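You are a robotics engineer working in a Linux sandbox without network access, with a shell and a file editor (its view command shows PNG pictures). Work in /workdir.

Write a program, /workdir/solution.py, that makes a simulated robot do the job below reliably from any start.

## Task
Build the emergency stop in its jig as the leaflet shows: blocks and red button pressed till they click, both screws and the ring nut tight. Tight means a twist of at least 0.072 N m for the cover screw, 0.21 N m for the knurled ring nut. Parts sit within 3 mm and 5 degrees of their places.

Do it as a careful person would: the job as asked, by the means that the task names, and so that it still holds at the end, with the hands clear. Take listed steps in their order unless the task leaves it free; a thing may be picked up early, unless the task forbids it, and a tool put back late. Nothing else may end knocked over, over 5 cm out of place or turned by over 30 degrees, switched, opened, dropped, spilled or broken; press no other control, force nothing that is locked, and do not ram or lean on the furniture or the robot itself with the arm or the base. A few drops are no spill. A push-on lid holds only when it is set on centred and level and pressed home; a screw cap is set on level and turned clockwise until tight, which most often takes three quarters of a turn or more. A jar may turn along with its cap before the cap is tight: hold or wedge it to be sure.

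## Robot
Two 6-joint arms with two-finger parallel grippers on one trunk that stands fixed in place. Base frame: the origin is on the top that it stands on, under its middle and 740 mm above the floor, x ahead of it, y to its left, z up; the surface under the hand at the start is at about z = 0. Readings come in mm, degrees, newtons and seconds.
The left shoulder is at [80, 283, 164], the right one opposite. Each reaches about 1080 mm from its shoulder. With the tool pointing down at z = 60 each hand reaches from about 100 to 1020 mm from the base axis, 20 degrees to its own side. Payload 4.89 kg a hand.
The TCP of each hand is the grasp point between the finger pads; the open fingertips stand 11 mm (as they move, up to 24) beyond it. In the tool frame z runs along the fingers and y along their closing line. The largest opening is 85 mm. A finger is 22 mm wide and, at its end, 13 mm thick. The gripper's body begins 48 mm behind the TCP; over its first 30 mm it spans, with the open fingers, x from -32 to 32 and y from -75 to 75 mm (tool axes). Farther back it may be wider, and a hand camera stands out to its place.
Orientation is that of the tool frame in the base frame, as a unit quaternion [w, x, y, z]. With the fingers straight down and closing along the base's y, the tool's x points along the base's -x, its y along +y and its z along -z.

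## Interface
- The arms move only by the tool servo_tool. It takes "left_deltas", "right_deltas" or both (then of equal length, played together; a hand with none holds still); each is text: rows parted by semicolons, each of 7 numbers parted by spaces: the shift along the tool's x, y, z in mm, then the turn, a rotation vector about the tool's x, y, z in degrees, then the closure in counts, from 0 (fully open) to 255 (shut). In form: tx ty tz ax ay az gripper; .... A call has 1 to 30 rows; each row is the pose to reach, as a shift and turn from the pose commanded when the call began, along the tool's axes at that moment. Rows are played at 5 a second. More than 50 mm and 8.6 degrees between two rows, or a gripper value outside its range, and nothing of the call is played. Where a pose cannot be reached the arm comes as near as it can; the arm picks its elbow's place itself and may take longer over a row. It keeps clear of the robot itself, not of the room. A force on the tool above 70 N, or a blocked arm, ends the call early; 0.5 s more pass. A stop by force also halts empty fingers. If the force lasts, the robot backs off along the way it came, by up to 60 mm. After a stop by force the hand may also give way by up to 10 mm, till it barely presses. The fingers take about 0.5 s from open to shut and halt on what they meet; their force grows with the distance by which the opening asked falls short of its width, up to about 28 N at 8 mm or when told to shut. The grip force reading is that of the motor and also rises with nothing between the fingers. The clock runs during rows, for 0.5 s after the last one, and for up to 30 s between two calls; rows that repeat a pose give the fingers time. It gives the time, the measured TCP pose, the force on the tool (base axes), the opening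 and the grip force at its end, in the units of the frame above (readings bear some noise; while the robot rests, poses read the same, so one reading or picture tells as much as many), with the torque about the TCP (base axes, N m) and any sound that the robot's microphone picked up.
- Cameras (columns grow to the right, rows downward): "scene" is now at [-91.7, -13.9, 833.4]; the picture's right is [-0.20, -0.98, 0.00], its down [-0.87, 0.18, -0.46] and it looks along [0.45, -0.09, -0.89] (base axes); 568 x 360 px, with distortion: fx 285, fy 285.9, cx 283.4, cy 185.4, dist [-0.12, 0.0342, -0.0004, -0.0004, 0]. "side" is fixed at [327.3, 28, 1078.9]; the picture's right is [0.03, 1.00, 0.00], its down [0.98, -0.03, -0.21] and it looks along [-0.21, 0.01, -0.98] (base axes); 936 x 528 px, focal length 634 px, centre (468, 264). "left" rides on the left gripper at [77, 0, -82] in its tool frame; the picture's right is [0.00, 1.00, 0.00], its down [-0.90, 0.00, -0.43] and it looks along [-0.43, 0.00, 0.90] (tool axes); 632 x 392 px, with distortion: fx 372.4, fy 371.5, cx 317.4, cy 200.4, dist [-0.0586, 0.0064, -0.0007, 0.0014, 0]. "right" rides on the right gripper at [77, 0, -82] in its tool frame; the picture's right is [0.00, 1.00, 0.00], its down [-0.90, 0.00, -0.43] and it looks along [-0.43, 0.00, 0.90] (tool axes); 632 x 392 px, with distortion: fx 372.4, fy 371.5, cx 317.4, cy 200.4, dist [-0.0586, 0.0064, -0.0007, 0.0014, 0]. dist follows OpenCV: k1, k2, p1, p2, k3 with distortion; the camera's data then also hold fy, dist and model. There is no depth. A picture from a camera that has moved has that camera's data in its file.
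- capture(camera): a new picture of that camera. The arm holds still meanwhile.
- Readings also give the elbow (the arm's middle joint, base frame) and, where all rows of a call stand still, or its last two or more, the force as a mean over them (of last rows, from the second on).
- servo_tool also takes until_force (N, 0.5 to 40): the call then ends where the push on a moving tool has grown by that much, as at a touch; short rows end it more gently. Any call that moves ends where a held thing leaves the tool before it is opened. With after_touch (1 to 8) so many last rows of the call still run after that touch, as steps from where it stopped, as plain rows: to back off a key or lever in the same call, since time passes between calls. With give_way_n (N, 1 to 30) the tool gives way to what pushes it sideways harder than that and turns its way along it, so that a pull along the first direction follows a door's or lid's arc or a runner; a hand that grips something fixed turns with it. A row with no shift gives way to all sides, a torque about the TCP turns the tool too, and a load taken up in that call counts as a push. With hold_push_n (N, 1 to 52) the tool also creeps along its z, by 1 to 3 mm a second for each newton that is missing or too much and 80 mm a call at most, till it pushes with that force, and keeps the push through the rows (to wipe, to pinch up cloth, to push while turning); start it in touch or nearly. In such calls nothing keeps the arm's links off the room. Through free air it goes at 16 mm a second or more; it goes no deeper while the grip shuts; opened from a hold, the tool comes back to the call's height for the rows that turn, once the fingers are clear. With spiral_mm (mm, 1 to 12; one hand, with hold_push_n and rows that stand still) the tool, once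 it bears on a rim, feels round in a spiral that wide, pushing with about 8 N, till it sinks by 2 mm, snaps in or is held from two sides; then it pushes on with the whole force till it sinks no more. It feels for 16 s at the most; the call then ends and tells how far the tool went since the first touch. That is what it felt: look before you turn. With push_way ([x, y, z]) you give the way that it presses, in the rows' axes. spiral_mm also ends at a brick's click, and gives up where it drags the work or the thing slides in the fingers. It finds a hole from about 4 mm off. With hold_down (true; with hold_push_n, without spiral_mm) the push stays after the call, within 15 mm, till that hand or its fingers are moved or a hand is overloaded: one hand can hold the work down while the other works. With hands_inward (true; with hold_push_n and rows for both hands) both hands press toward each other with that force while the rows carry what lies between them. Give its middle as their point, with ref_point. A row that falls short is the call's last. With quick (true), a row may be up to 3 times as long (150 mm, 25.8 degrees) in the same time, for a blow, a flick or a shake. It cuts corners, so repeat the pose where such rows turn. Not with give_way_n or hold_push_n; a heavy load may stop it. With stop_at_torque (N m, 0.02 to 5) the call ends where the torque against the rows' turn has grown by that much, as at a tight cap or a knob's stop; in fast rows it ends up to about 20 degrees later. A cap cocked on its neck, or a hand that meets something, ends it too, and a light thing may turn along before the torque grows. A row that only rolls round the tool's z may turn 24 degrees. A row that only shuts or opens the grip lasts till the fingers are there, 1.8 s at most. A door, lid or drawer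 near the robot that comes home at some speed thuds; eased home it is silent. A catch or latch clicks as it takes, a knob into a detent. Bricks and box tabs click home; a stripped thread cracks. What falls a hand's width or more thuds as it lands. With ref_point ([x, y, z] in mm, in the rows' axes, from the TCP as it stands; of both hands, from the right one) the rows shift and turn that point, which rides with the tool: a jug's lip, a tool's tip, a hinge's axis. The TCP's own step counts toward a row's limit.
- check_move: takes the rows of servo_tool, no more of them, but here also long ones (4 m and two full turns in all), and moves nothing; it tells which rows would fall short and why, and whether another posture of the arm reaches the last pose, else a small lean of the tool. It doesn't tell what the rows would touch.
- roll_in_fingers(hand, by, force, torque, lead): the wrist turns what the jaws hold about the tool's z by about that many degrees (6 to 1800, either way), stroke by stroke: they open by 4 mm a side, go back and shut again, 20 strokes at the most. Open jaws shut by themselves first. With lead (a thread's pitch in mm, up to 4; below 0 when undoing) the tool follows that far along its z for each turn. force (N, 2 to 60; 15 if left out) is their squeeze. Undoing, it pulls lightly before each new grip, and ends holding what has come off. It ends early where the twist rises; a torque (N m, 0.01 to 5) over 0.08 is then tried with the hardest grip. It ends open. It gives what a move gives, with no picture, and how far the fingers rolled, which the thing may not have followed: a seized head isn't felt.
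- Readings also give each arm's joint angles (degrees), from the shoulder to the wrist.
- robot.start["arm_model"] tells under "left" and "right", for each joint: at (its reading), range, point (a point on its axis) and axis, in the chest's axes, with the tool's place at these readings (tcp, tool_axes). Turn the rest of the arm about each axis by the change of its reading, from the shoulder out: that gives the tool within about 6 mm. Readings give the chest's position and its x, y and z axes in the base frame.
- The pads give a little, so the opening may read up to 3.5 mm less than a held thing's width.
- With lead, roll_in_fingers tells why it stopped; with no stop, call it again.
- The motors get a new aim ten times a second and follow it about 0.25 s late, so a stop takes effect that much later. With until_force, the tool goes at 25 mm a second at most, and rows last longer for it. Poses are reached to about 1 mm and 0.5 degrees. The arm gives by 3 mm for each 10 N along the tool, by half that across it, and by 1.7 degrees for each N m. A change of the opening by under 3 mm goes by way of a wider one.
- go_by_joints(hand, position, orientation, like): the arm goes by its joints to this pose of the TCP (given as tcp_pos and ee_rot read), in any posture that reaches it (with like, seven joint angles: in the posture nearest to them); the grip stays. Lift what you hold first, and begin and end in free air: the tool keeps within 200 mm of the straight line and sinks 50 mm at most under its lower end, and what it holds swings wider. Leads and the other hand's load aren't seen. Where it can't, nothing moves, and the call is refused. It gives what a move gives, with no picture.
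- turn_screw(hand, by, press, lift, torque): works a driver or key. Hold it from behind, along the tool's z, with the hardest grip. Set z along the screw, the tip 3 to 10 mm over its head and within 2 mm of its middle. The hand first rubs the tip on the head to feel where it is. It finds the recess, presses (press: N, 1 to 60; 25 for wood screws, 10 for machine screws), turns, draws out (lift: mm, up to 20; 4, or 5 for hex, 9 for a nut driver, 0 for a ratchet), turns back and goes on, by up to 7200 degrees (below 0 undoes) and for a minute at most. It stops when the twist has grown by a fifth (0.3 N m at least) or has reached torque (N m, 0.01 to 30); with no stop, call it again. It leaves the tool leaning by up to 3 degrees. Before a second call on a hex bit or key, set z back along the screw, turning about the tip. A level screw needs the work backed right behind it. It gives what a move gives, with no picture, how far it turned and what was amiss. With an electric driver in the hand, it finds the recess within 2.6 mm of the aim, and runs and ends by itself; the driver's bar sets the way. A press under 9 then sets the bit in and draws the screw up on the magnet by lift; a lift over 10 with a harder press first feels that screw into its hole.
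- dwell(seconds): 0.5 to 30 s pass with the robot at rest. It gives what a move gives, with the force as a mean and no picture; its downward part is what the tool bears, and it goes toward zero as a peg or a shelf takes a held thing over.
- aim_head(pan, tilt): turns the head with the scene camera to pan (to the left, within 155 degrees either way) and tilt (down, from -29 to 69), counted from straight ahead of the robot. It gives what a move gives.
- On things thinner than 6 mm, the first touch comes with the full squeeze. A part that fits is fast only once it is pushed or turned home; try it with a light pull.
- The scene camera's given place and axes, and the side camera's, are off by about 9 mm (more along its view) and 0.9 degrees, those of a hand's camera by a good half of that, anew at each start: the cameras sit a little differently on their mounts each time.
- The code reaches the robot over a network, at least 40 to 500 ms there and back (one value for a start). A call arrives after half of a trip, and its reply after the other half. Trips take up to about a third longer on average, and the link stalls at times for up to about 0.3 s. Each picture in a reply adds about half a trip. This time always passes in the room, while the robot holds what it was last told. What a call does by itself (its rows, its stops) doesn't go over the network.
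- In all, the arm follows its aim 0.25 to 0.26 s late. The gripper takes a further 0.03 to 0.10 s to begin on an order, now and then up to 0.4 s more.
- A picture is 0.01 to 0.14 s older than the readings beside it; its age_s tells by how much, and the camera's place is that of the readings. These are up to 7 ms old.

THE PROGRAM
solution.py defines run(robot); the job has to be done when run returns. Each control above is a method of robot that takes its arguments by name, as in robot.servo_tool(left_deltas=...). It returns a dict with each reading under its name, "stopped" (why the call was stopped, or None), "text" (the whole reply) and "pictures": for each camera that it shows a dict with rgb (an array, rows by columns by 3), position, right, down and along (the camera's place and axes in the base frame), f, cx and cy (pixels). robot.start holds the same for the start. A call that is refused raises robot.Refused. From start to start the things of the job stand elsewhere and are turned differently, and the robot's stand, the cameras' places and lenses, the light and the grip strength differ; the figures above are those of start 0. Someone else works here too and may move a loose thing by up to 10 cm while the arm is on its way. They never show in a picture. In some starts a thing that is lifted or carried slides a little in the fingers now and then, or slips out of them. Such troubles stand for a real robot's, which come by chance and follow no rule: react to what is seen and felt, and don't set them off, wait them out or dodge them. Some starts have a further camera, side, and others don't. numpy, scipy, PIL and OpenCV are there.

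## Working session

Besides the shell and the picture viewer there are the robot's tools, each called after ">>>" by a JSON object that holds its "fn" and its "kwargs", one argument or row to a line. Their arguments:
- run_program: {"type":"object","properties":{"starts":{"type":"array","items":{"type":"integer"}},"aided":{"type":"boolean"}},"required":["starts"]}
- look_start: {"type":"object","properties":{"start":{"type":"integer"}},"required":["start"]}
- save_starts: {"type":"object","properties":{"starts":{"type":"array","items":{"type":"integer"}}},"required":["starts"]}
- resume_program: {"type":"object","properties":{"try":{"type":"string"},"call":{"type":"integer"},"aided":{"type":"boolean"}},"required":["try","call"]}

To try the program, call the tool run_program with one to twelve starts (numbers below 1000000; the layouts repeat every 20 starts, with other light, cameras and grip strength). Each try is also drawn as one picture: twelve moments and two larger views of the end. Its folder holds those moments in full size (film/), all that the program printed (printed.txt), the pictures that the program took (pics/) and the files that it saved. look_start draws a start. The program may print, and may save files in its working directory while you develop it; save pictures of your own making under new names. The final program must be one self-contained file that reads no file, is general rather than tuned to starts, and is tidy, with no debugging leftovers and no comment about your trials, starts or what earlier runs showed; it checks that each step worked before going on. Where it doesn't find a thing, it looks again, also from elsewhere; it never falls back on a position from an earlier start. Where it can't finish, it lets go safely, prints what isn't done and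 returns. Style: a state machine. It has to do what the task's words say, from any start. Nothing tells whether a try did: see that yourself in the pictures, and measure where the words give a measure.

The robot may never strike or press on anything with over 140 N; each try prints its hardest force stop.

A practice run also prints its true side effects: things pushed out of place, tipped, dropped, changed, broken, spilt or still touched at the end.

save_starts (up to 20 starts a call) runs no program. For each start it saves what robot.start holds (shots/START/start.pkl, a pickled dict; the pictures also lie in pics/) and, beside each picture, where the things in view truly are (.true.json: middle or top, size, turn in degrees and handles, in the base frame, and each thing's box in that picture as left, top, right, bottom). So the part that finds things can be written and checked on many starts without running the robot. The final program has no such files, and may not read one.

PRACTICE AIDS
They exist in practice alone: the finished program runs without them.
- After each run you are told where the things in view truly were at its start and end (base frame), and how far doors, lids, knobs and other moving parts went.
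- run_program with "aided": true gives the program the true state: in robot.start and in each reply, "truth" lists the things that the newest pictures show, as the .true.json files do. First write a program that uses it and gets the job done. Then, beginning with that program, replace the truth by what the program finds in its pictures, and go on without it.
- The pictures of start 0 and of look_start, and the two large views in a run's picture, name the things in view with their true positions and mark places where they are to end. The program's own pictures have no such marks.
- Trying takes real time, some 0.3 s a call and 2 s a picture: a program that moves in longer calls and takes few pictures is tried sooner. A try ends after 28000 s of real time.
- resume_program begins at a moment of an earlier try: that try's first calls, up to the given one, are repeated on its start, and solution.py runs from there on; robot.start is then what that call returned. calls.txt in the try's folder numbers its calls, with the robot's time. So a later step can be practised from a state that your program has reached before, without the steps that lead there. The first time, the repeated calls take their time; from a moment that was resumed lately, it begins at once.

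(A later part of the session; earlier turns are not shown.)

```bash
cd /workdir && cat src/j_job.py src/g_scout.py; cat dev/harness.py; cat lg.sh
```

```text
# --------------------------------------------------------------------- job

class Step(Enum):
    SURVEY = "finding the jig"
    CALIBRATE = "calibrating the hand cameras"
    INVENTORY = "finding the parts"
    FIRST_CONTACT = "the first contact block"
    SECOND_CONTACT = "the second contact block"
    TERMINAL = "the terminal block"
    COVER = "the cover"
    FIRST_SCREW = "setting in the first screw"
    RUN_FIRST_SCREW = "running the first screw down"
    SECOND_SCREW = "setting in the second screw"
    RUN_SECOND_SCREW = "running the second screw down"
    TIGHTEN_FIRST_SCREW = "tightening the first screw"
    TIGHTEN_SECOND_SCREW = "tightening the second screw"
    RETURN_DRIVER = "putting the screwdriver back"
    RING = "the legend ring"
    NUT = "setting on the ring nut"
    TIGHTEN_NUT = "tightening the ring nut"
    BUTTON = "the red button"
    INSPECT = "the last look at the switch"
    DONE = "done"


PARTS = {   # name: (shape, seat)
    "first contact block": (CONTACT, Seat(upright(9, 0, 10, 90), rim=6, hover=52, push=12, clicks=True)),
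    "second contact block": (CONTACT, Seat(upright(-9, 0, 10, 90), rim=6, hover=52, push=12, clicks=True)),
    "terminal block": (TERMINAL, Seat(upright(31, 0, 10, 90), rim=6, hover=52, push=12, clicks=True)),
    "cover": (COVER, Seat(upright(z=30), rim=4, hover=40, push=10)),
    "first screw": (SCREW, Seat(upright(49, 0, 24), rim=40, hover=54, push=4, thread=5)),
    "second screw": (SCREW, Seat(upright(-49, 0, 24), rim=40, hover=54, push=4, thread=5)),
    "legend ring": (RING, Seat(upright(z=64), rim=16, hover=32, push=4)),
    "ring nut": (NUT, Seat(upright(z=68), rim=12, hover=28, push=5, thread=4.5)),
    "red button": (BUTTON, Seat(upright(z=67.5), rim=12.5, hover=28, push=16, clicks=True)),
}
ATTEMPTS = 4
FINGER_TWIST, NUT_TWIST = 0.06, 0.3


class Job:
    """The state machine: a step that fails is tried again after the hands have been made safe."""

    def __init__(self, robot):
        self.jig, self.case = Thing("jig", JIG), Thing("case", CASE)
        self.tray, self.driver = Thing("tray", TRAY), Thing("screwdriver", DRIVER)
        self.parts = {name: Thing(name, shape) for name, (shape, _) in PARTS.items()}
        self.rig = Rig(robot, [self.jig, self.case, self.tray, self.driver, *self.parts.values()])
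        self.scout = Scout(self.rig)
        self.hands = Hands(self.rig, self.scout, self.case)
        self.screwdriver, self.views = None, []
        self.step = Step.SURVEY

    def act(self):
        """Does the work of the present step."""
        action, *arguments = {
            Step.SURVEY: (self.survey,),
            Step.CALIBRATE: (self.calibrate,),
            Step.INVENTORY: (self.inventory,),
            Step.FIRST_CONTACT: (self.fit, "first contact block"),
            Step.SECOND_CONTACT: (self.fit, "second contact block"),
            Step.TERMINAL: (self.fit, "terminal block"),
            Step.COVER: (self.fit, "cover"),
            Step.FIRST_SCREW: (self.fit, "first screw"),
            Step.RUN_FIRST_SCREW: (self.run_down, "first screw"),
            Step.SECOND_SCREW: (self.fit, "second screw"),
            Step.RUN_SECOND_SCREW: (self.run_down, "second screw"),
            Step.TIGHTEN_FIRST_SCREW: (self.tighten_screw, "first screw"),
            Step.TIGHTEN_SECOND_SCREW: (self.tighten_screw, "second screw"),
            Step.RETURN_DRIVER: (self.return_driver,),
            Step.RING: (self.fit, "legend ring"),
            Step.NUT: (self.fit, "ring nut"),
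            Step.TIGHTEN_NUT: (self.tighten_nut,),
            Step.BUTTON: (self.fit, "red button"),
            Step.INSPECT: (self.inspect,),
        }[self.step]
        action(*arguments)

    def run(self):
        steps, failures = list(Step), 0
        while self.step is not Step.DONE and failures < ATTEMPTS:
            try:
                self.act()
            except Failed as failure:
                print(f"Trouble with {self.step.value}: {failure}")
                failures += 1
                self.make_safe()
            else:
                self.step, failures = steps[steps.index(self.step) + 1], 0
        self.withdraw()
        if self.step is Step.DONE:
            print("The emergency stop is built.")
        else:
            print("Not done: " + ", ".join(step.value for step in steps[steps.index(self.step):-1]) + ".")

    def make_safe(self):
        """Empties the hands: what they hold goes back to where it was taken."""
        for arm in self.rig.arms.values():
            try:
                if arm.load and arm.load.thing is self.driver:
                    self.screwdriver.put_back()
                elif arm.load:
                    self.hands.set_down(arm, arm.load.origin @ arm.load.pose)
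            except Failed as failure:
                print(f"Trouble with emptying the {arm.hand} hand: {failure}")

    def withdraw(self):
        """Lets go of everything and takes the hands up, clear of the work."""
        for arm in self.rig.arms.values():
            try:
                if arm.load:
                    arm.touch(arm.aim.at_height(0))
                    self.hands.let_go(arm)
                arm.opening = max(arm.opening, 30.0)
                if arm.aim.p[2] < 250:
                    arm.go(arm.aim.at_height(250))
            except Failed as failure:
                print(f"Trouble with withdrawing the {arm.hand} hand: {failure}")

    # The steps.

    def survey(self):
        for arm in self.rig.arms.values():
            arm.line(arm.aim.at_height(430), 40)
        self.views = []
        for view in self.scout.overviews():
            self.views.append(view)
            if len(self.views) >= 4 and self.scout.spot(self.views, self.jig) and self.place_leaflet(15.0):
                self.rig.floor, self.jig.doubt = 70.0, 15.0
                return
        raise Failed("the jig or the leaflet is nowhere to be seen")

    def place_leaflet(self, doubt):
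        pose = find_leaflet(self.views, self.jig)
        if pose is not None:
            back = pose.turned(180 * UP, pose.apply(LEAFLET.solids[0].z1 * UP))
            self.rig.things[:] = [t for t in self.rig.things if t.shape is not LEAFLET]
            self.rig.things += [Thing("leaflet", LEAFLET, side, doubt=doubt) for side in (pose, back)]
        return pose is not None

    def calibrate(self):
        (self.jig.pose, ways), (_, others) = [self.scout.calibrate(arm, self.jig) for arm in self.rig.arms.values()]
        (one, _), (other, _) = max(zip(ways, others), key=lambda pair: pair[0][1] + pair[1][1])
        self.case.pose = one.turned(wrap(other.yaw - one.yaw) / 2 * UP).shifted((other.p - one.p) / 2)
        self.jig.doubt = 0.0

    def inventory(self):
        self.place_leaflet(5.0)
        things = [t for t in (self.tray, self.driver, *self.parts.values()) if t.shape is not SCREW]
        for thing in things:
            if thing.pose is None:
                self.scout.spot(self.views, thing)
        for thing in things:
            if thing.pose is None:
                self.scout.locate(thing)
        screws = [t for t in self.parts.values() if t.shape is SCREW]
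        for view in self.scout.closeups(self.tray.middle):
            if all([screw.pose is not None or self.scout.spot([view], screw, self.tray.middle) for screw in screws]):
                break
        self.rig.floor, self.views = 0.0, []

    def fit(self, name):
        """Takes a part, sets it into its place and lets go."""
        part, seat = self.parts[name], PARTS[name][1]
        if part not in self.rig.things:     # it is in already: only the check is left
            return self.check_seated(name)
        if part.pose is None:
            self.scout.locate(part)
        yaws = range(0, 360, int(part.shape.period) or 30)
        seats = [(self.case.pose @ seat.pose @ upright(yaw=yaw), 0.0) for yaw in yaws]
        if part.shape is RING:      # its lettering keeps its direction if it can
            seats = [(q, 60.0) for q, _ in seats] + [(Pose(seats[0][0].p, turn(part.pose.yaw * UP)), 0.0)]
        grip = self.hands.fetch(part, ending_at([(q.raised(seat.thread + 1), c) for q, c in seats], seat.thread > 0))
        arm = grip.arm
        yaw = (self.case.pose.inv() @ grip.end @ arm.load.pose).yaw - seat.pose.yaw
        self.hands.insert(arm, seat, seat.pose @ upright(yaw=yaw - wrap(yaw, 180) if part.shape.period else yaw))
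        self.rig.things.remove(part)
        self.case.shape = self.case.shape.carrying(part.shape, seat.pose)
        self.hands.let_go(arm)
        if not seat.thread:
            self.check_seated(name, arm)

    def check_seated(self, name, arm=None):
        """Looks whether a part stands at the height of its seat."""
        shape, seat = PARTS[name]
        place = self.case.pose @ seat.pose
        views = itertools.chain([arm.look()] if arm else [], self.scout.closeups(place.apply(shape.middle), (170, 220)))
        for view in views:
            height, agreement = fit_height(view, shape, place, [self.case])
            if agreement > 0.45 and abs(height) < 2:
                return
        raise Failed(f"the {name} is not seen in its seat")

    def run_down(self, name):
        point = self.case.pose.apply(PARTS[name][1].pose.apply(65.3 * UP))
        self.check_seated(name, self.hands.screw_down(name, point, 9, 7, FINGER_TWIST))

    def tighten_screw(self, name):
        heads = {n: seat.pose.apply(44 * UP) for n, (shape, seat) in PARTS.items() if shape is SCREW}
        if self.screwdriver is None:
            self.screwdriver = Screwdriver(self.hands, self.driver, self.case.pose.apply(list(heads.values())))
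        self.screwdriver.tighten(heads[name])

    def return_driver(self):
        self.screwdriver.put_back()

    def tighten_nut(self):
        point = self.case.pose.apply(PARTS["ring nut"][1].pose.apply(29 * UP))
        self.check_seated("ring nut", self.hands.screw_down("ring nut", point, 32, 4, NUT_TWIST, lead=1.5))

    def inspect(self):
        for name in ("cover", "first screw", "second screw", "red button"):
            self.check_seated(name)


def run(robot):
    Job(robot).run()


# ----------------------------------------------------------------- looking

OVERVIEWS = ((230, 190, 180), (230, 190, 0), (200, 300, 90), (330, 120, -90), (150, 120, 135), (380, 260, -135))
CALIBRATION_VIEWS = ((210, 0), (250, 60), (200, -30), (260, -70), (190, 25), (230, -10), (280, 40), (220, 50))


class Scout:
    """Finds the things on the bench with the hands' cameras."""

    def __init__(self, rig):
        self.rig = rig
        self.mistakes = []      # (shape, point) of finds that did not hold

    def free_arms(self):
        return [arm for arm in self.rig.arms.values() if not arm.load]

    @staticmethod
    def look_from(arm, pose):
        """The view from this pose, as a list that is empty if the arm cannot get there."""
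        arm.opening = 85.0
        return [arm.look()] if succeeds(arm.travel, pose) else []

    def overviews(self):
        """Views of the bench from high up, each from another place."""
        for (x, y, yaw), arm in itertools.product(OVERVIEWS, self.free_arms()):
            side = SIDE[arm.hand]
            yield from self.look_from(arm, pointing_down([x, side * y, 480], side * yaw))

    def closeups(self, point, distances=(210, 300), sides=2):
        """Views of a point from several distances and sides."""
        for distance in distances:
            options = [(arm, pose) for arm in sorted(self.free_arms(), key=lambda a: norm(a.aim.p - point))
                       for pose in arm.lookouts(point, distance)]
            used = []
            for arm, pose in options:
                if len(used) < sides and all(pose.angle_to(q) > 80 for q in used):
                    used.append(pose)
                    yield from self.look_from(arm, pose)

    def finds(self, views, thing, near=None):
        """The credible finds of the thing in these views, best first."""
        others = [t for t in self.rig.standing() if t is not thing]
        finds = [find for view in views for find in Finder(view, thing.shape, others).finds(near)]
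        finds = [f for f in finds if f.credible(thing.shape) and not any(
            shape is thing.shape and norm(f.pose.apply(shape.middle) - point) < 8 for shape, point in self.mistakes)]
        return sorted(finds, key=lambda f: -f.score)

    def disbelieve(self, thing):
        self.mistakes.append((thing.shape, thing.middle))
        thing.pose = None

    def spot(self, views, thing, near=None):
        """Gives the thing the pose of its best find, if there is one."""
        finds = self.finds(views, thing, near)
        if finds:
            thing.pose, thing.ground, thing.doubt = finds[0].pose, finds[0].ground, 2.0
        return bool(finds)

    def locate(self, thing):
        """Looks for a thing: where it was last, then over the whole bench, then place by place."""
        places = [vec(x, y, 0) for x in (130, 290, 0) for y in (0, -190, 190, -380, 380)]
        views = itertools.chain(() if thing.trail is None else self.closeups(thing.trail), self.overviews(),
                                *[self.closeups(place, (280,), 1) for place in places])
        if not any(self.spot([view], thing) for view in views):
            raise Failed(f"the {thing.name} is nowhere to be seen")

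    def confirm(self, view, thing):
        """Measures a thing in a close view; one that is not there loses its pose."""
        before, middle = thing.pose, thing.middle
        finds = self.finds([view], thing, middle)
        if not finds:
            thing.pose, thing.trail = None, middle
            return
        find = max(finds, key=lambda f: f.score + 0.3 * (norm(f.pose.apply(thing.shape.middle) - middle) < 20))
        thing.pose, thing.ground, thing.doubt = likest(find.pose, before, thing.shape), find.ground, 1.0

    def neighbour_moved(self, view, target):
        """Follows the loose things round the target; tells whether one of them has been moved."""
        moved = False
        for thing in self.rig.standing():
            if thing is not target and thing.loose and norm(thing.middle - target.middle) < 200:
                finds = self.finds([view], thing, thing.middle)
                shifts = [norm(f.pose.apply(thing.shape.middle) - thing.middle) for f in finds]
                if finds and min(shifts) > 15 and finds[0].overlap > 0.8 and finds[0].agreement > 0.7:
                    thing.pose, thing.ground, moved = finds[0].pose, finds[0].ground, True
        return moved

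    def calibrate(self, arm, jig):
        """Finds the camera's place on the hand from views of the jig.  Gives the jig's pose and,
        for each way round that the case may lie, its pose and agreement."""
        views, rough = [], []
        for distance, aside in CALIBRATION_VIEWS:
            poses = arm.lookouts(jig.middle, distance, aside)
            poses.sort(key=lambda q: -min([80] + [q.angle_to(view.tool) for view in views]))
            for view in itertools.islice((v for q in poses[:3] for v in self.look_from(arm, q)), 1):
                for find in Finder(view, JIG, []).finds(jig.pose.p, 60)[:1]:
                    views.append(view)
                    rough.append(likest(find.pose, jig.pose, JIG))
            if len(views) >= 5:
                fits = [calibrate(arm, views, rough, jig.pose, jig.pose.turned(yaw * UP)) for yaw in (0, 180)]
                mount, pose, _, agreements = max(fits, key=lambda fit: fit[3][1].mean())
                if agreements[0].mean() > 0.6 and agreements[1].mean() > 0.7:
                    arm.mount = mount
                    return pose, [(fit[2], fit[3][1].mean()) for fit in fits]
        raise Failed(f"the {arm.hand} camera's views of the jig do not agree")


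def likest(pose, other, shape):
    """Among the poses in which the shape looks the same, the one that is turned most like the other."""
    if shape.period == 0 and pose.tilt < 5 and other.tilt < 5:
        return Pose(pose.p, other.R)
    twins = [pose] + [pose @ upright(yaw=180)] * (shape.period == 180)
    return min(twins, key=other.angle_to)


# ---- development harness
import pickle,time,traceback,os,sys
np.set_printoptions(precision=1,suppress=True,linewidth=200)
LOG=open('log.txt','w'); T0=time.time(); N=[0]; PIC=[0]; JOB=[None]; TRUTH={}
def log(*a):
    import builtins; builtins.print(*a,file=LOG,flush=True)
_print=print
def print(*a): _print(*a); log('PRINT',*a)
def tyaw(q): return round(bearing((turn(-swing(-UP,q.R[:,2]))@q.R@DOWNWARD)[:,0]))
def extra(o):
    skip=('left_','right_','chest','head','t:','left joints','right joints','taken','truth')
    return ' | '.join(l[:260] for l in o['text'].split('\n') if l and not l.startswith(skip))
_call=Rig.call
def call(self,control,**kw):
    N[0]+=1
    try: o=_call(self,control,**kw)
    except Blocked as e: log('  REFUSED',e,kw); raise
    h=kw.get('hand') or kw.get('camera') or next((h for h in SIDE if h+'_deltas' in kw),None)
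    if control=='capture':
        PIC[0]+=1; a=self.arms[h]
        pickle.dump(dict(hand=h,picture=o['pictures'][h],truth=o.get('truth'),mount=(a.mount.p,a.mount.R),load=a.load and (a.load.thing.name,a.load.pose.p,a.load.pose.R),readings={k:v for k,v in self.readings.items() if k not in('pictures','truth','arm_model')}),open(f'p{PIC[0]:03d}.pkl','wb'))
        TRUTH['now']=o.get('truth') or []
        log(f'  #{N[0]} pic p{PIC[0]:03d} {h}')
    elif h:
        a=self.arms[h]; q=a.pose; opt={k:v for k,v in kw.items() if not k.endswith('deltas') and k not in('hand','push_way')}
        log(f"  #{N[0]} t{o['t']:.0f} {control[:5]} {h[0]} n{kw.get(h+'_deltas','').count(';')+1} {q.p} y{tyaw(q)} l{lean_of(q):.1f} F{a.force} w{a.width} g{a.read('gripper_force'):.0f}",opt or '',extra(o))
    return o
Rig.call=call
NAMES={'contact':'contact block','terminal':'terminal block','cover':'switch cover','screw ':'cover screw','ring nut':'nut','legend':'legend','button':'button','screwdriver':'driver'}
def truth_of(name,near):
    key=next((v for k,v in NAMES.items() if k in name+' '),name)
    C=[t for t in TRUTH.get('now',[]) if key in t['name'] and not(key=='screw' and 'driver' in t['name'])]
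    if not C: return ''
    t=min(C,key=lambda t:norm(np.array(t['centre'])-near)); return f"TRUE {np.array(t['centre'])} y{t['yaw']} t{t.get('tilt')} err {near-np.array(t['centre'])}"
def wrapfn(owner,name,after):
    f=getattr(owner,name) if owner else globals()[name]
    def g(*a,**k):
        r=f(*a,**k); after(r,*a,**k); return r
    if owner: setattr(owner,name,g)
    else: globals()[name]=g
def _spot(r,self,views,thing,near=None): log(' spot',thing.name,r and (thing.middle,round(thing.pose.yaw),round(thing.pose.tilt)))
wrapfn(Scout,'spot',_spot)
def _finds(r,self,views,thing,near=None):
    if near is None or r==[] and False: log('  finds',thing.name,[(round(f.overlap,2),round(f.agreement,2)) for f in r[:3]])
wrapfn(Scout,'finds',_finds)
def _conf(r,self,view,thing): log(' confirm',thing.name,thing.pose and f'{thing.middle} y{thing.pose.yaw:.1f} t{thing.pose.tilt:.0f} {truth_of(thing.name,thing.middle)}')
wrapfn(Scout,'confirm',_conf)
wrapfn(Scout,'neighbour_moved',lambda r,*a: r and log(' NEIGHBOUR MOVED'))
def _held(r,view,shape,pose):
    t=view.arm.load.thing; w=view.tool@r[0]
    log(f' held {t.name} d{r[0].apply(shape.middle)-pose.apply(shape.middle)} rot{rotvec_of(r[0].R@pose.R.T)} a{r[1]:.2f} at{r[0].p} tilt {w.tilt:.1f}',truth_of(t.name,w.apply(shape.middle)))
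wrapfn(None,'fit_held',_held)
wrapfn(None,'fit_height',lambda r,*a: log(f' height {r[0]:.1f} a{r[1]:.2f}'))
wrapfn(Hands,'line_up',lambda r,self,arm: log(' case',np.round(r.p-self.case.pose.p,2).tolist(),round(r.yaw-self.case.pose.yaw,2)))
def _grip(g,arms,thing,*a): log(' grip',thing.name,g and f'{g.arm.hand} y{tyaw(g.tool)} l{lean_of(g.tool):.0f} w{g.width} o{g.opening} c{g.cost:.0f} end {g.end.p} y{tyaw(g.end)} l{lean_of(g.end):.0f}')
wrapfn(None,'choose_grip',_grip)
wrapfn(Screwdriver,'twist',lambda r,self,arm: log(f' twist {r:.3f} F{arm.force}',[t['yaw'] for t in self.rig.readings.get('truth',[]) if 'cover screw' in t['name']]))
wrapfn(Scout,'calibrate',lambda r,self,arm,jig: log(' calib',arm.hand,arm.mount.p,r[0].p,[(round(q.yaw,1),round(a,2)) for q,a in r[1]]))
_succeeds=succeeds
def succeeds(move,*a):
    try: move(*a)
    except Blocked as e: log('  blocked:',e); return False
    return True
SHAPES=dict(JIG=JIG,CASE=CASE,TRAY=TRAY,CONTACT=CONTACT,TERMINAL=TERMINAL,COVER=COVER,SCREW=SCREW,RING=RING,NUT=NUT,BUTTON=BUTTON,DRIVER=DRIVER,LEAFLET=LEAFLET)
CLASSES=[Pose,Solid,Shape,Thing,View,Load,Arm,Rig,Scout,Hands,Screwdriver,Job]
class Pk(pickle.Pickler):
    def persistent_id(s,o):
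        for k,v in SHAPES.items():
            if o is v: return k
        for c in CLASSES:
            if o is c: return c.__name__
        if isinstance(o,Step): return 'Step.'+o.name
        if o is JOB[0].rig.robot: return 'robot'
def load_job(f,robot):
    class U(pickle.Unpickler):
        def persistent_load(s,k): return robot if k=='robot' else eval(k)
    return U(open(f,'rb')).load()
_act=Job.act
def act(self):
    log(f"STEP {self.step.name} call {N[0]} t{self.rig.readings['t']:.0f} real {time.time()-T0:.0f}")
    if self.step.name==globals().get('STOP_AT'): raise SystemExit
    if not self.views:
        r=self.rig.readings; self.rig.readings={k:v for k,v in r.items() if k!='pictures'}
        Pk(open(f'job_{N[0]:04d}_{self.step.name}.pkl','wb')).dump(self)
    _act(self)
Job.act=act
def run(robot):
    if globals().get('RESUME'):
        job=load_job(RESUME,robot); job.rig.readings.update(robot.start); N[0]=int(os.path.basename(RESUME).split('_')[1])
    else: job=Job(robot); pickle.dump(robot.start,open('start.pkl','wb'))
    JOB[0]=job
    try: job.run()
    except SystemExit: pass
    except Exception: log(traceback.format_exc()); _print(traceback.format_exc()[-400:])
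    log(f"END call {N[0]} t{job.rig.readings['t']:.0f} real {time.time()-T0:.0f}")
#!/bin/bash
# lg.sh run_start FROM TO : compact log
sed -n "/STEP $2 /,/STEP ${3:-ZZZ} /p" /workdir/runs/$1/log.txt | grep -v -E ' n1 .*g[0-9]+ *$| pic p| dwell ' | sed -e 's/the force on the tool changed by as much as was asked.*/F/; s/stopped in row/st/; s/  */ /g; s/until_force/uf/' | cut -c1-${4:-220}
```

```bash
cd /workdir && cat src/c_kin.py src/d_vision.py; cat dev/lib.py dev/x.py
```

```text
# ------------------------------------------------- arm model and obstacles

SIDE = {"left": 1, "right": -1}
OTHER = {"left": "right", "right": "left"}
UPPER_ARM, FOREARM, WRIST_STEP, TOOL_LENGTH = 425.0, 392.0, 100.0, 242.0
UPPER_ARM_OFFSET, FOREARM_OFFSET, WRIST_OFFSET = 138.0, 7.0, 134.0
ROLL_LIMIT = 172.0
ROOM = (vec(-300, -745, -100), vec(715, 745, 1300))


def fingertip(opening):
    """How far the fingertips stand beyond the TCP."""
    return float(np.interp(opening, [0, 20, 42, 58, 72, 85], [24, 24.2, 22.3, 19.5, 15.8, 11]))


def gripper_spheres(opening):
    """The gripper with its camera as spheres in the tool frame."""
    tip, pad = fingertip(opening), opening / 2
    chains = [beads([0, 0, -140], [0, 0, -95], 40, 3), beads([0, 0, -70], [0, 0, -70], 30, 1),
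              beads([40, 0, -110], [79, 0, -92], 19, 3), beads([-42, 0, -102], [-42, 0, -82], 20, 2)]
    for s in BOTH:
        chains += [beads([0, s * 30, -68], [0, s * 58, -74], 20, 3),
                   beads([0, s * 60, -58], [0, s * 62, -44], 17, 2),
                   beads([0, s * (pad + 17), tip - 42], [0, s * (pad + 24), tip - 52], 15, 2)]
        for x in BOTH:
            chains += [beads([4.5 * x, s * (pad + 6.5), tip - 6.5], [4.5 * x, s * (pad + 7.5), tip - 30], 6.5, 4),
                       beads([10 * x, s * (pad + 1), tip - 1], [10 * x, s * (pad + 12), tip - 1], 1, 2)]
    return join(chains)


MAST = join([beads([0, 0, 20], [0, 0, 60], 50, 2), beads([0, 0, 100], [-160, 0, 780], 30, 24),
             beads([-150, 0, 850], [-150, 0, 850], 130, 1)])
MAST_BAR = Solid(93, 113, 109, 25, x=-30)


class Skeleton:
    """One arm with its elbow up, for a row of tool poses (p: n x 3, R: n x 3 x 3)."""

    def __init__(self, hand, base, p, R):
        s, z_tool = SIDE[hand], R[:, :, 2]
        self.base, self.p, self.R = base, p, R
        self.wrist3 = p - TOOL_LENGTH * z_tool
        d = self.wrist3 - base
        radius = np.hypot(d[:, 0], d[:, 1])
        heading = np.arctan2(d[:, 1], d[:, 0]) + s * np.arcsin(np.minimum(WRIST_OFFSET / radius, 1))
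        ahead = np.c_[np.cos(heading), np.sin(heading), 0 * heading]
        self.aside = s * np.c_[np.sin(heading), -np.cos(heading), 0 * heading]
        step = unit(s * np.cross(self.aside, z_tool))
        self.wrist2 = self.wrist3 - WRIST_STEP * step
        self.wrist1 = self.wrist2 - WRIST_OFFSET * self.aside
        out, up = ((self.wrist1 - base) * ahead).sum(1), self.wrist1[:, 2] - base[2]
        span = np.clip(np.hypot(out, up), 40, UPPER_ARM + FOREARM)
        shoulder = np.arctan2(out, up) - np.arccos(np.clip(
            (span**2 + UPPER_ARM**2 - FOREARM**2) / (2 * span * UPPER_ARM), -1, 1))
        self.elbow = base + UPPER_ARM * (np.sin(shoulder)[:, None] * ahead + np.cos(shoulder)[:, None] * UP)
        self.heading = np.degrees(heading)
        self.roll = np.degrees(np.arctan2((np.cross(step, R[:, :, 0]) * z_tool).sum(1),
                                          -(step * R[:, :, 0]).sum(1)))
        self.reachable = ((radius > WRIST_OFFSET + 25) & (span > 135) & (span < 805)
                          & (np.degrees(shoulder) > -90) & (np.abs(self.roll) < ROLL_LIMIT)
                          & (np.abs(self.heading) < 160) & (np.abs((self.aside * z_tool).sum(1)) < 0.9))

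    def spheres(self, tool):
        """Groups of spheres: column and upper arm, forearm, wrist, gripper."""
        side, base, z_tool = self.aside, np.broadcast_to(self.base, self.p.shape), self.R[:, :, 2]
        upper = join([beads(base - 120 * UP, base + 15 * UP, 62, 4),
                      beads(base + 50 * side, base + 152 * side, 62, 4),
                      beads(base + UPPER_ARM_OFFSET * side, self.elbow + UPPER_ARM_OFFSET * side, 52, 11)])
        fore = join([beads(self.elbow + 25 * side, self.elbow + 148 * side, 58, 4),
                     beads(self.elbow + FOREARM_OFFSET * side, self.wrist1 + FOREARM_OFFSET * side, 41, 12),
                     beads(self.wrist1 - 14 * side, self.wrist1 + 50 * side, 42, 3)])
        step = unit(self.wrist3 - self.wrist2)
        wrist = join([beads(self.wrist2 - 50 * side, self.wrist2, 42, 2),
                      beads(self.wrist2 - 12 * step, self.wrist3, 42, 4),
                      beads(self.wrist3 - 20 * z_tool, self.wrist3 + 75 * z_tool, 42, 4)])
        gripper = (self.p[:, None] + tool[0] @ self.R.transpose(0, 2, 1), tool[1])
        return upper, fore, wrist, gripper



# ------------------------------------------------------------------ vision

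def camera_pose(picture):
    u, _, vt = np.linalg.svd(np.c_[picture["right"], picture["down"], picture["along"]])
    return Pose(np.array(picture["position"], float), u @ vt)


def finger_solids(opening):
    tip, pad = fingertip(opening), opening / 2
    return [solid for s in BOTH for solid in (Solid(tip - 40, tip, 11, 6.5, y=s * (pad + 6.5)),
                                              Solid(tip - 62, tip - 22, 14, 9, y=s * (pad + 13)),
                                              Solid(tip - 68, tip - 38, 18, 17, y=s * (pad + 17)))]


class View:
    """A picture from a hand's camera; sight tells for each pixel how far the robot itself lets it see."""

    def __init__(self, picture, arm, robot_spheres):
        self.rgb, self.arm, self.tool = picture["rgb"].astype(np.float32), arm, arm.pose
        self.size = vec(*self.rgb.shape[1::-1])
        self.focal = vec(picture["f"], picture.get("fy", picture["f"]))
        self.centre = vec(picture["cx"], picture["cy"])
        self.dist = np.array(picture.get("dist", np.zeros(5)), float)
        fingers = self.paint(self.tool.apply(s.corners) for s in finger_solids(arm.width))
        self.sight = np.full(fingers.shape, np.inf, np.float32)
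        spheres = zip(self.pose.inv().apply(robot_spheres[0]), robot_spheres[1])
        for centre, radius in sorted(spheres, key=lambda s: -s[0][2]):
            if centre[2] > 1.5 * radius and norm(centre[:2]) < 1.3 * centre[2] + radius:
                u, v = self.pixels(centre[None])[0]
                cv2.circle(self.sight, (int(u), int(v)), int(self.focal[0] * (radius + 14) / centre[2]),
                           centre[2] - 0.3 * radius, -1)
        self.sight[cv2.dilate(fingers, np.ones((5, 5), np.uint8)) > 0] = 0
        self.blind = np.isfinite(self.sight).astype(np.uint8)

    @property
    def pose(self):
        return self.tool @ self.arm.mount

    @cached_property
    def colours(self):
        """Masks of the colours, judged against the green of the bench."""
        rgb = cv2.GaussianBlur(self.rgb, (0, 0), 0.8) + 4
        greenish = 3 * rgb[..., 1] > 1.1 * rgb.sum(2)
        bench = np.median(rgb[greenish], axis=0) if greenish.mean() > 0.01 else vec(80, 100, 86)
        r, g, b = np.log(rgb / bench).transpose(2, 0, 1)
        light, r, b = (r + g + b) / 3, r - g, b - g
        red = (r > 0.42) & (r + 0.6 * b > 0.5)
        neutral = (np.hypot(r - 0.2, b - 0.14) < 0.13) & (r + b > 0.17) & (self.blind == 0)
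        return {"bench": np.hypot(r, b) < 0.1, "red": red, "green": (r + b < -0.16) & (r < 0),
                "yellow": (b < -0.42) & (np.abs(r - 0.33) < 0.18) & (light > -0.5),
                "wood": (r > 0.22) & (r - b > 0.36) & ~red, "blue": (b - 0.5 * r > 0.28) & (self.blind == 0),
                "grey": neutral, "white": neutral & (light > -0.3) & (r - b > 0.08),
                "steel": (r - b < 0.36) & (r + b > 0.17) & (b < 0.25) & ~red & (self.blind == 0),
                "black": (neutral & (light < 0.2)) | ((light < -1) & (r > 0.1) & ~red & (self.blind == 0))}

    def pixels(self, points):
        """Where points given in the camera's frame show."""
        k1, k2, p1, p2, k3 = self.dist
        x, y = (points[:, :2] / np.maximum(points[:, 2:], 5)).T
        r = np.minimum(x * x + y * y, 2.0)
        gain = 1 + r * (k1 + r * (k2 + r * k3))
        return np.c_[x * gain + 2 * p1 * x * y + p2 * (r + 2 * x * x),
                     y * gain + 2 * p2 * x * y + p1 * (r + 2 * y * y)] * self.focal + self.centre

    def project(self, points):
        return self.pixels(self.pose.inv().apply(points))

    def hit(self, pixel, z):
        """The point at height z that shows at this pixel, or None."""
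        lens = np.array([[self.focal[0], 0, self.centre[0]], [0, self.focal[1], self.centre[1]], UP])
        pose = self.pose
        ray = pose.R @ np.append(cv2.undistortPoints(np.reshape(pixel, (1, 1, 2)), lens, self.dist), 1)
        return pose.p + ray * (z - pose.p[2]) / ray[2] if ray[2] < -0.3 else None

    def paint(self, clouds):
        """A mask of the convex outlines of these sets of points."""
        mask = np.zeros(self.rgb.shape[:2], np.uint8)
        for cloud in clouds:
            fill_outline(mask, self.project(cloud))
        return mask

    def shows(self, points):
        """Whether points given in the camera's frame are in sight."""
        pixels = self.pixels(points)
        u, v = np.clip(pixels, 0, self.size - 1).astype(int).T
        return ((pixels > 6) & (pixels < self.size - 7)).all(1) & (points[:, 2] < self.sight[v, u])

    def nearest_edges(self, pixels, normals, reach):
        """For each pixel: how far along its normal the likeliest edge lies, and how strong it is."""
        steps, profiles = np.arange(-reach - 2.5, reach + 2.6, 0.5), 0
        for side in (-1, 0, 1):
            spots = pixels[:, None] + steps[:, None] * normals[:, None] + side * (normals[:, ::-1] * (1, -1))[:, None]
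            profiles += cv2.remap(self.rgb, spots.astype(np.float32), None, cv2.INTER_CUBIC,
                                  borderMode=cv2.BORDER_REPLICATE) / 3
        slope = 2 * norm(gaussian_filter1d(profiles, 1.2, axis=1, order=1)) * 110 / max(self.rgb[::8, ::8].mean(), 40)
        before, here, after = slope[:, :-2], slope[:, 1:-1], slope[:, 2:]
        steps = steps[1:-1]
        peaks = here * ((here > before) & (here >= after) & (np.abs(steps) <= reach))
        best = np.arange(len(pixels)), (np.sqrt(peaks) * np.exp(-0.5 * (steps / reach) ** 2)).argmax(1)
        between = 0.5 * (before - after)[best] / np.minimum((before - 2 * here + after)[best], -1e-6)
        return steps[best[1]] + 0.5 * np.clip(between, -1, 1), peaks[best]


def fill_outline(mask, pixels, value=1):
    corners = np.round(np.clip(pixels, -3000, 3000) * 16).astype(np.int32)
    cv2.fillConvexPoly(mask, cv2.convexHull(corners), value, shift=4)


@dataclass
class Sighting:
    """A shape in a view; place(x) gives the poses of camera and shape for the unknowns x."""
    view: View
    shape: Shape
    place: callable
    covers: list = ()       # things that may stand before it

    def in_camera(self, x):
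        eye, pose = self.place(x)
        return eye.inv() @ pose

    def matches(self, x, reach):
        """The shape's edge points in sight, with the pixels, normals and weights of the edges found for them."""
        view, (eye, pose), seen = self.view, self.place(x), self.in_camera(x)
        points, along = self.shape.edges(seen.inv().p)
        pixels = view.pixels(seen.apply(points))
        normals = unit(view.pixels(seen.apply(points + 0.2 * along)) - pixels)[:, ::-1] * (-1, 1)
        keep = view.shows(seen.apply(points))
        for thing in self.covers:
            keep &= ~thing.hides(pose.apply(points), eye.p)
        if not keep.any():
            return points[keep], pixels[keep], normals[keep], np.zeros(0)
        offsets, strengths = view.nearest_edges(pixels[keep], normals[keep], reach)
        weights = np.clip((strengths - 3) / 12, 0, 1)
        return points[keep], pixels[keep] + offsets[:, None] * normals[keep], normals[keep], weights


def misses(sightings, found, x):
    """How far each edge point lies from the edge found for it, in pixels."""
    return [((s.view.pixels(s.in_camera(x).apply(points)) - pixels) * normals).sum(1)
            for s, (points, pixels, normals, _) in zip(sightings, found)]


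def adjust(sightings, found, x, spread, reach):
    """One robust Gauss-Newton step for unknowns that are zero, give or take spread."""
    first, *moved = [np.concatenate(misses(sightings, found, x + e)) for e in (0, *0.01 * np.eye(len(x)))]
    slopes, prior = (np.array(moved) - first).T / 0.01, 0.25 / np.square(spread)
    weights, step = np.concatenate([f[3] for f in found]), 0 * x
    for scale in np.geomspace(reach, max(0.3, reach / 5), 6):
        weighted = slopes.T * weights / (1 + ((first + slopes @ step) / scale) ** 2)
        step = -np.linalg.solve(weighted @ slopes + np.diag(prior), weighted @ first + prior * x)
    return x + step


def fit_edges(sightings, spread, reaches=(5, 3, 2, 1.5), x=None):
    """The unknowns that lay the shapes' edges on those in the pictures, and for each
    sighting the share of its edge points that then agree."""
    x = np.zeros(len(spread)) if x is None else x
    for reach in reaches:
        found = [s.matches(x, reach) for s in sightings]
        x = adjust(sightings, found, x, spread, reach)
    return x, [float((np.minimum(3 * f[3], 1) * (np.abs(m) < 0.8)).sum() / (len(m) + 2))
               for m, f in zip(misses(sightings, found, x), found)]


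def slid(pose, x):
    """The pose moved over the bench by x[0], x[1] and turned about the vertical by x[2]."""
    return pose.turned(x[2] * UP).shifted(vec(x[0], x[1], 0))


def nudged(pose, x):
    """The pose shifted by x[:3] and turned by x[3:6] in its own axes."""
    return pose @ Pose(x[:3], turn(x[3:6]))


def best_fit(sighting, spread, starts, reaches=(3, 2, 1.5)):
    """Fits from one start after another, till the edges agree well; gives the best unknowns and agreement."""
    best = None, -1.0
    for start in starts:
        x, (agreement,) = fit_edges([sighting], spread, reaches, np.array(start, float))
        if agreement > best[1] + 0.03:
            best = x, agreement
        if agreement > 0.7:
            break
    return best


def refine(view, shape, pose, covers=()):
    """The pose on the bench that fits the picture's edges best, and how well they agree."""
    eye = view.pose
    starts = [0 * UP] + [norm(eye.p - pose.p) / 60 * toward(pose.yaw + a) for a in (0, 180, 90, 270)]
    x, agreement = best_fit(Sighting(view, shape, lambda x: (eye, slid(pose, x)), covers), (4, 4, 8), starts)
    return slid(pose, x), agreement


def fit_held(view, shape, pose):
    """The pose in the tool frame of a thing that may have slid or swung between the pads, and its agreement."""
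    def held(x):
        return pose.turned(x[3:], vec(0, 0, 15)).shifted(x[:3])

    sighting = Sighting(view, shape, lambda x: (view.arm.mount, held(x)))
    x, agreement = best_fit(sighting, (0.7, 0.3, 0.7, 0.5, 1, 0.5), [np.zeros(6)])
    if agreement < 0.7:
        down = -view.tool.R[2] * (1, 0, 1)
        starts = [(*(slide * down), 0, swung, 0) for swung in (0, 4, -4, 9, -9) for slide in (0, 2.5, 5, 8, 12)]
        other = best_fit(sighting, (3, 0.3, 8, 0.5, 8, 0.5), starts, (4, 3, 2, 1.5))
        if other[1] > agreement + 0.1:
            x, agreement = other
    return held(x), agreement
< truncated lines 290-300 >
...view has it).
    Gives that place, the poses of jig and case, and how well each view agrees."""
    found = []
    for view, pose in zip(views, rough):
        alone = Sighting(view, JIG, lambda x, view=view, pose=pose: (view.pose, nudged(pose, x)))
        found.append(alone.matches(fit_edges([alone], (6, 6, 10, 1, 1, 2), (12, 8, 5, 3, 2))[0], 1.5))

    def sightings(shape, place):
        return [Sighting(v, shape, lambda x, v=v: (v.tool @ nudged(arm.mount, x), place(x))) for v in views]

    def jig_at(x):
        return slid(jig, x[6:9])

    def case_at(x):
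        return slid(case, x[6:9] + x[9:12])

    x, spread = np.zeros(12), (5, 5, 8, 1, 1, 1, 10, 10, 3, 0.7, 0.7, 0.7)
    for reach in (30, 10, 3):
        x = adjust(sightings(JIG, jig_at), found, x, spread, reach)
    x, agreements = fit_edges(sightings(JIG, jig_at) + sightings(CASE, case_at), spread, (3, 2, 1.5, 1.5), x)
    return nudged(arm.mount, x), jig_at(x), case_at(x), np.reshape(agreements, (2, -1))


# ----------------------------------------------------------------- finding

STANDING, ON_SIDE, ON_END = (0, 0, 0), (90, 0, 0), (0, 90, 0)
RESTS = {JIG: [STANDING], TRAY: [STANDING], LEAFLET: [(0, 26, 0)], DRIVER: [(0, 87.5, 0)],
         CONTACT: [STANDING, ON_SIDE, ON_END], TERMINAL: [STANDING, ON_SIDE, ON_END],
         COVER: [STANDING, ON_SIDE], RING: [STANDING], NUT: [STANDING, ON_END],
         SCREW: [(0, 87, 0)], BUTTON: [(0, 60, 0)]}
NEUTRALS = ("grey", "steel", "black", "white")
IN_TRAY = {SCREW: -25.0, RING: 12.0, NUT: 0.0, BUTTON: -10.0}     # a part's foot above the tray's top, in its holder


@dataclass
class Find:
    pose: Pose
    overlap: float
    ground: float
    likely: float           # a bonus for the way of resting
    agreement: float = 0.0

    @property
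    def score(self):
        return self.overlap + 0.4 * self.agreement + self.likely

    def credible(self, shape):
        return self.score > 0.85 and self.agreement > (0.3 if shape in (DRIVER, SCREW) else 0.55)


def climb(shape, pose, score):
    """The best pose on the bench near this one, by steps that get smaller, and its score."""
    best, turns = score(pose), shape.period > 0 or pose.tilt > 5
    step = np.clip(0.06 * np.ptp(shape.corners, axis=0).max(), 3, 40)
    for size in step * 0.5 ** np.arange(4):
        for _ in range(12):
            tries = [pose.shifted(size * toward(a)) for a in (0, 90, 180, 270)]
            tries += [pose.turned(s * size / step * 8 * UP, pose.apply(shape.middle)) for s in BOTH if turns]
            scores = [score(q) for q in tries]
            if max(scores) <= best:
                break
            best, pose = max(scores), tries[int(np.argmax(scores))]
    return pose, best


class Finder:
    """Looks in one view for a shape, by laying its outline on the patches of its colour."""

    def __init__(self, view, shape, others):
        self.view, self.shape, self.others = view, shape, others
        self.solids = [s for s in shape.bodies if s.colour == shape.colour]
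        self.to_camera = view.pose.inv()
        self.unseen = 0.03 if shape is LEAFLET else 0.25    # how much a hidden part of the outline counts against it
        taken = view.paint(t.pose.apply(s.corners) for t in others if t.shape is not TRAY for s in t.shape.bodies
                           if (t.shape is LEAFLET or s.colour == shape.colour or shape.colour in NEUTRALS)
                           and self.to_camera.apply(t.pose.apply(s.corners))[:, 2].min() > 10)
        taken = cv2.dilate(taken, np.ones((7, 7), np.uint8))
        own = (view.colours[shape.colour] & (taken == 0)).astype(np.uint8)
        own = cv2.morphologyEx(own, cv2.MORPH_CLOSE, np.ones((3, 3), np.uint8))
        self.patches = cv2.findContours(own, cv2.RETR_EXTERNAL, cv2.CHAIN_APPROX_SIMPLE)[0]
        self.own = cv2.drawContours(own, self.patches, -1, 1, -1)
        self.ground = view.colours["bench"] | view.colours["wood"]
        against = np.where((view.blind | taken) > 0, self.unseen, np.where(self.ground, 1.0, 0.45))
        self.against = (against * (1 - self.own)).astype(np.float32)

    def outlines(self, pose, ground):
        return [self.view.pixels(self.to_camera.apply(np.maximum(pose.apply(s.corners), (-1e4, -1e4, ground))))
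                for s in self.solids]

    def overlap(self, pose, ground):
        shared, joined = self.areas(pose, ground)
        return shared / joined

    def areas(self, pose, ground):
        """The shared and the joined area of the outline and the pixels of its colour in and near it."""
        outlines = self.outlines(pose, ground)
        low, high = np.vstack(outlines).min(0), np.vstack(outlines).max(0)
        band = int(np.clip(0.25 * min(np.ptp(o, axis=0).max() for o in outlines), 3, 60))
        (u0, v0), (u1, v1) = np.clip([low - band, high + band + 1], 0, self.view.size).astype(int)
        if u1 - u0 < 4 or v1 - v0 < 4:
            return 0.0, 1.0
        inside = np.zeros((v1 - v0, u1 - u0), np.uint8)
        for outline in outlines:
            fill_outline(inside, outline - (u0, v0))
        own, seen = self.own[v0:v1, u0:u1], cv2.countNonZero(inside)
        near = cv2.dilate(inside, np.ones((2 * band + 1, 2 * band + 1), np.uint8))
        whole = seen if (low > 0).all() and (high < self.view.size).all() else max(seen, area_of(outlines))
        against = cv2.mean(self.against[v0:v1, u0:u1], inside)[0] * seen + self.unseen * (whole - seen)
        return cv2.countNonZero(own & inside), cv2.countNonZero(own & near) + against + 1

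    def rests(self, pixel):
        """The ways that the shape may rest where this pixel shows: (pose, height of the ground, bonus)."""
        shape, ground, rests = self.shape, 0.0, []
        for base in self.others:
            if base.shape in (TRAY, JIG) and shape not in (TRAY, JIG, LEAFLET):
                top = base.shape.solids[0]
                spot = self.view.hit(pixel, top.z1 + 10)
                if spot is not None and (np.abs(base.pose.inv().apply(spot)[:2]) < top.half[:2] + 3).all():
                    ground = top.z1
                    if base.shape is TRAY and shape in IN_TRAY:
                        rests.append((upright(z=ground + IN_TRAY[shape], yaw=base.pose.yaw), ground, 0.1))
        for tilt in RESTS[shape]:
            pose = Pose(0 * UP, turn(tilt))
            pose = pose.raised(ground - pose.apply(shape.corners)[:, 2].min())
            rests.append((pose, ground, 0.0 if tilt == RESTS[shape][0] else -0.05))
        return rests

    def finds_at(self, pixel, area):
        finds = []
        for rest, ground, likely in self.rests(pixel):
            period = 360 if rest.tilt > 5 else self.shape.period
            starts = []
            for solid in self.solids if self.shape is DRIVER else [max(self.solids, key=lambda s: s.half.prod())]:
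                spot = self.view.hit(pixel, max(rest.apply(solid.middle)[2], ground + 2))
                if spot is None or norm(spot[:2]) > 700:
                    continue
                pose = rest.shifted((spot - rest.apply(solid.middle)) * (1 - UP))
                if self.unseen / 2 < area / max(area_of(self.outlines(pose, ground)), 1) < 5:
                    starts += [pose.turned(yaw * UP, spot) for yaw in np.arange(0, max(period, 1), 20)]
            if self.shape is LEAFLET:   # it faces the robot's work
                starts = [q for q in starts if abs(wrap(q.yaw - bearing(q.p - self.others[0].pose.p))) < 60]
            starts.sort(key=lambda q: -self.overlap(q, ground))
            chosen = starts[:1] + [q for q in starts[1:] if q.angle_to(starts[0]) > 50][:1]
            finds += [Find(*climb(self.shape, q, lambda q: self.overlap(q, ground)), ground, likely) for q in chosen]
        return finds

    def on_bench(self, patch):
        """Whether bench or wood shows round the patch."""
        rim = cv2.drawContours(np.zeros_like(self.own), [patch], -1, 1, 21) > self.own
        return self.ground[rim].mean() > 0.15

    def finds(self, near=None, within=150.0):
        """The likely poses of the shape in the view (near a point, if one is given), best first."""
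        finds = []
        patches = (p for p in sorted(self.patches, key=cv2.contourArea, reverse=True)
                   if cv2.contourArea(p) >= 8 and self.on_bench(p))
        for moments in map(cv2.moments, itertools.islice(patches, 12)):
            pixel = vec(moments["m10"], moments["m01"]) / moments["m00"]
            spot = self.view.hit(pixel, 25)
            if spot is not None and (near is None or norm((spot - near)[:2]) < within):
                finds += self.finds_at(pixel, moments["m00"])
        finds = sorted((f for f in finds if f.overlap > 0.35), key=lambda f: -f.overlap - f.likely)[:6]
        for find in finds:
            covers = [t for t in self.others if norm(t.middle - find.pose.p) < 220]
            pose, find.agreement = refine(self.view, self.shape, find.pose, covers)
            if self.overlap(pose, find.ground) > find.overlap - 0.08:
                find.pose = pose
        return sorted(finds, key=lambda f: -f.score)


def area_of(outlines):
    return sum(cv2.contourArea(cv2.convexHull(o.astype(np.float32))) for o in outlines)


def find_leaflet(views, jig):
    """The pose of the standing leaflet, of which each view may show only a part, or None."""
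    finders, fits = [Finder(view, LEAFLET, [jig]) for view in views], []

    def overlap(pose):
        shared, joined = np.sum([finder.areas(pose, 0.0) for finder in finders], axis=0)
        return shared / joined

    def printed(pose):
        return sum((v.paint([pose.apply(LEAFLET.corners)]) & v.colours["yellow"]).sum() for v in views) > 40

    for rough in [find.pose for finder in finders for find in finder.finds()[:2] if printed(find.pose)]:
        sightings = [Sighting(v, LEAFLET, lambda x, v=v: (v.pose, slid(rough, x))) for v in views]
        x, agreements = fit_edges(sightings, (20, 20, 8), (30, 20, 12, 8, 5, 3, 2))
        fits.append((overlap(slid(rough, x)) + 0.5 * max(agreements), slid(rough, x)))
    return max(fits, key=lambda fit: fit[0])[1] if fits else None
import glob,os,json,pickle,time,sys
for f in sorted(glob.glob('/workdir/src/*.py'))+['/workdir/dev/truth.py']: exec(compile(open(f).read(),f,'exec'))
np.set_printoptions(precision=2,suppress=True,linewidth=170)
class Fake:
    """Kinematic stand-in for the robot."""
    class Refused(Exception): pass
    def __init__(s,start):
        s.start=start; s.now=dict(start); s.n=0; s.rows=0
    def servo_tool(s,**kw):
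        s.n+=1
        for h in SIDE:
            if h+'_deltas' in kw:
                rows=np.array([r.split() for r in kw[h+'_deltas'].split(';')],float); s.rows+=len(rows)
                P=[Pose(vec(0,0,0),np.eye(3))]+[Pose(r[:3],turn(r[3:6])) for r in rows]
                for a,b in zip(P,P[1:]): assert norm(a.p-b.p)<50 and a.angle_to(b)<8.6,(norm(a.p-b.p),a.angle_to(b))
                q=Pose(np.array(s.now[h+'_tcp_pos']),Rotation.from_quat(np.roll(s.now[h+'_ee_rot'],-1)).as_matrix())@P[-1]
                s.now[h+'_tcp_pos']=list(q.p); s.now[h+'_ee_rot']=list(np.roll(Rotation.from_matrix(q.R).as_quat(),1)); s.now[h+'_width']=85-rows[-1,6]/3
        s.now['stopped']=None; s.now['text']=''
        return dict(s.now)
def start_truth(s):
    T=[]
    for f in glob.glob(f'/workdir/shots/{s}/pics/*.true.json'): T+=json.load(open(f))['things']
    return T
def tyaw(q): return round(bearing((turn(-swing(-UP,q.R[:,2]))@q.R@DOWNWARD)[:,0]))
def rundir(s): return glob.glob(f'/workdir/runs/03[012]_start{s}')[0]
DRV={2:(57,198,78),3:(256,-220,-103),8:(31,228,77),11:(99,131,89),15:(265,-199,-99),16:(81,238,72),17:(23,206,63)}
LEAF={2:(-196,-12,90),8:(-177,-96,90),16:(-174,49,86),17:(-189,82,94)}
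def load_rig(s):
    st=pickle.load(open(rundir(s)+'/start.pkl','rb')); T=start_truth(s)
    if s in DRV: T.append(dict(name='driver',centre=[*DRV[s][:2],15],yaw=DRV[s][2]))
    if s in LEAF: T.append(dict(name='leaflet',centre=[*LEAF[s][:2],133],yaw=LEAF[s][2]))
    rig=Rig(Fake(st),true_things(T)); rig.floor=0; rig.dir=rundir(s)
    f=f'/workdir/dev/mount{s}.pkl'
    rig.good={h:Pose(*v) for h,v in pickle.load(open(f,'rb')).items()} if os.path.exists(f) else None
    return rig
def load_view(rig,name):
    o=pickle.load(open(name if '/' in name else f'{rig.dir}/{name}.pkl','rb')); rig.readings.update(o['readings']); a=rig.arms[o['hand']]; a.opening=0
    v=a.view_of(o['picture']); v.truth=o.get('truth'); return v
def overlay(v,items,sc=2,box=None,blind=False):
    im=v.rgb[:,:,::-1].astype(np.uint8).copy()
    if blind: cv2.drawContours(im,cv2.findContours(v.blind,cv2.RETR_LIST,cv2.CHAIN_APPROX_NONE)[0],-1,(0,255,255),1)
    im=cv2.resize(im,None,fx=sc,fy=sc,interpolation=cv2.INTER_CUBIC); U=[]
    for shape,pose in items:
        uv=v.project(pose.apply(shape.edges(pose.inv().apply(v.pose.p))[0])); U.append(uv)
        for q in uv: cv2.circle(im,tuple(np.round(((np.clip(q,-999,999)+.5)*sc-.5)*8).astype(int)),8,(255,0,255),-1,cv2.LINE_AA,3)
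    if box:
        c=np.clip(((U[0].min(0)+U[0].max(0))/2*sc).astype(int),0,(v.size*sc).astype(int)); im=cv2.copyMakeBorder(im,box,box,box,box,0); im=im[c[1]+box//2:c[1]+box//2+box,c[0]+box//2:c[0]+box//2+box]
    return im
def sheet(ims,cols,f='/workdir/v/a.png'):
    ims=list(ims)
    while len(ims)%cols: ims.append(ims[0]*0)
    cv2.imwrite(f,np.vstack([np.hstack(ims[i:i+cols]) for i in range(0,len(ims),cols)]))

def run(robot):
    job=load_job('/workdir/runs/034_start0/job_0113_FIRST_SCREW.pkl',robot); job.rig.readings.update(robot.start); JOB[0]=job
    arm=job.rig.arms['right']; arm.opening=0
    G=pointing_down([130,1,150],120); arm.travel(G)
    Rig.call=_call
    def raw(*ds,**kw):
        """exact bookkeeping: no re-aiming"""
        P=[G.shifted(np.array(d,float)) for d in ds]
        job.rig.call('servo_tool',right_deltas=arm.rows(P),**kw); arm.aim=P[-1]
        return np.round(arm.pose.p-P[-1].p,2)
    def fmt(E): return ' '.join('(%.1f %.1f %.1f)'%tuple(e) for e in E)
    for ax in (0,1,2):
        e=np.eye(3)[ax]; E=[]; Q=[]
        for s in list(np.arange(0.4,4.1,.4))+list(np.arange(3.6,-.1,-.4)): E.append(raw(s*e)); Q.append(arm.read('joint angles'))
        log('steps',ax,fmt(E))
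    for d in ((0,0,10),(4,0,10),(-4,0,10),(0,4,10),(0,-4,10)):
        log('approach',d,fmt([raw(d,d,np.array(d)/2,(0,0,0)) for _ in range(5)]))
    for st in (1,3,8):
        E=[]
        for _ in range(4): raw((0,0,24),(0,0,24)); E.append(raw(*[(0,0,z) for z in np.arange(24-st,-.1,-st)]))
        log('descent',st,fmt(E))
    E=[]
    for d in ((0,0,10),(4,0,10),(-4,0,10),(0,4,10),(0,-4,10)):
        raw(d); raw((0,0,0)); E.append(raw(*[(a*np.cos(k*2.4),a*np.sin(k*2.4),0) for k,a in enumerate(np.linspace(4,0,16))]))
    log('dither',fmt(E))
    log('rest',fmt([raw(*[(0,0,0)]*10) for _ in range(4)]))
    log('descent steps',fmt([raw((0,0,-z)) for z in np.arange(1,16)]))
    log('descent steps 3',fmt([raw((0,0,-z)) for z in np.arange(15,-30,-3)]))
```

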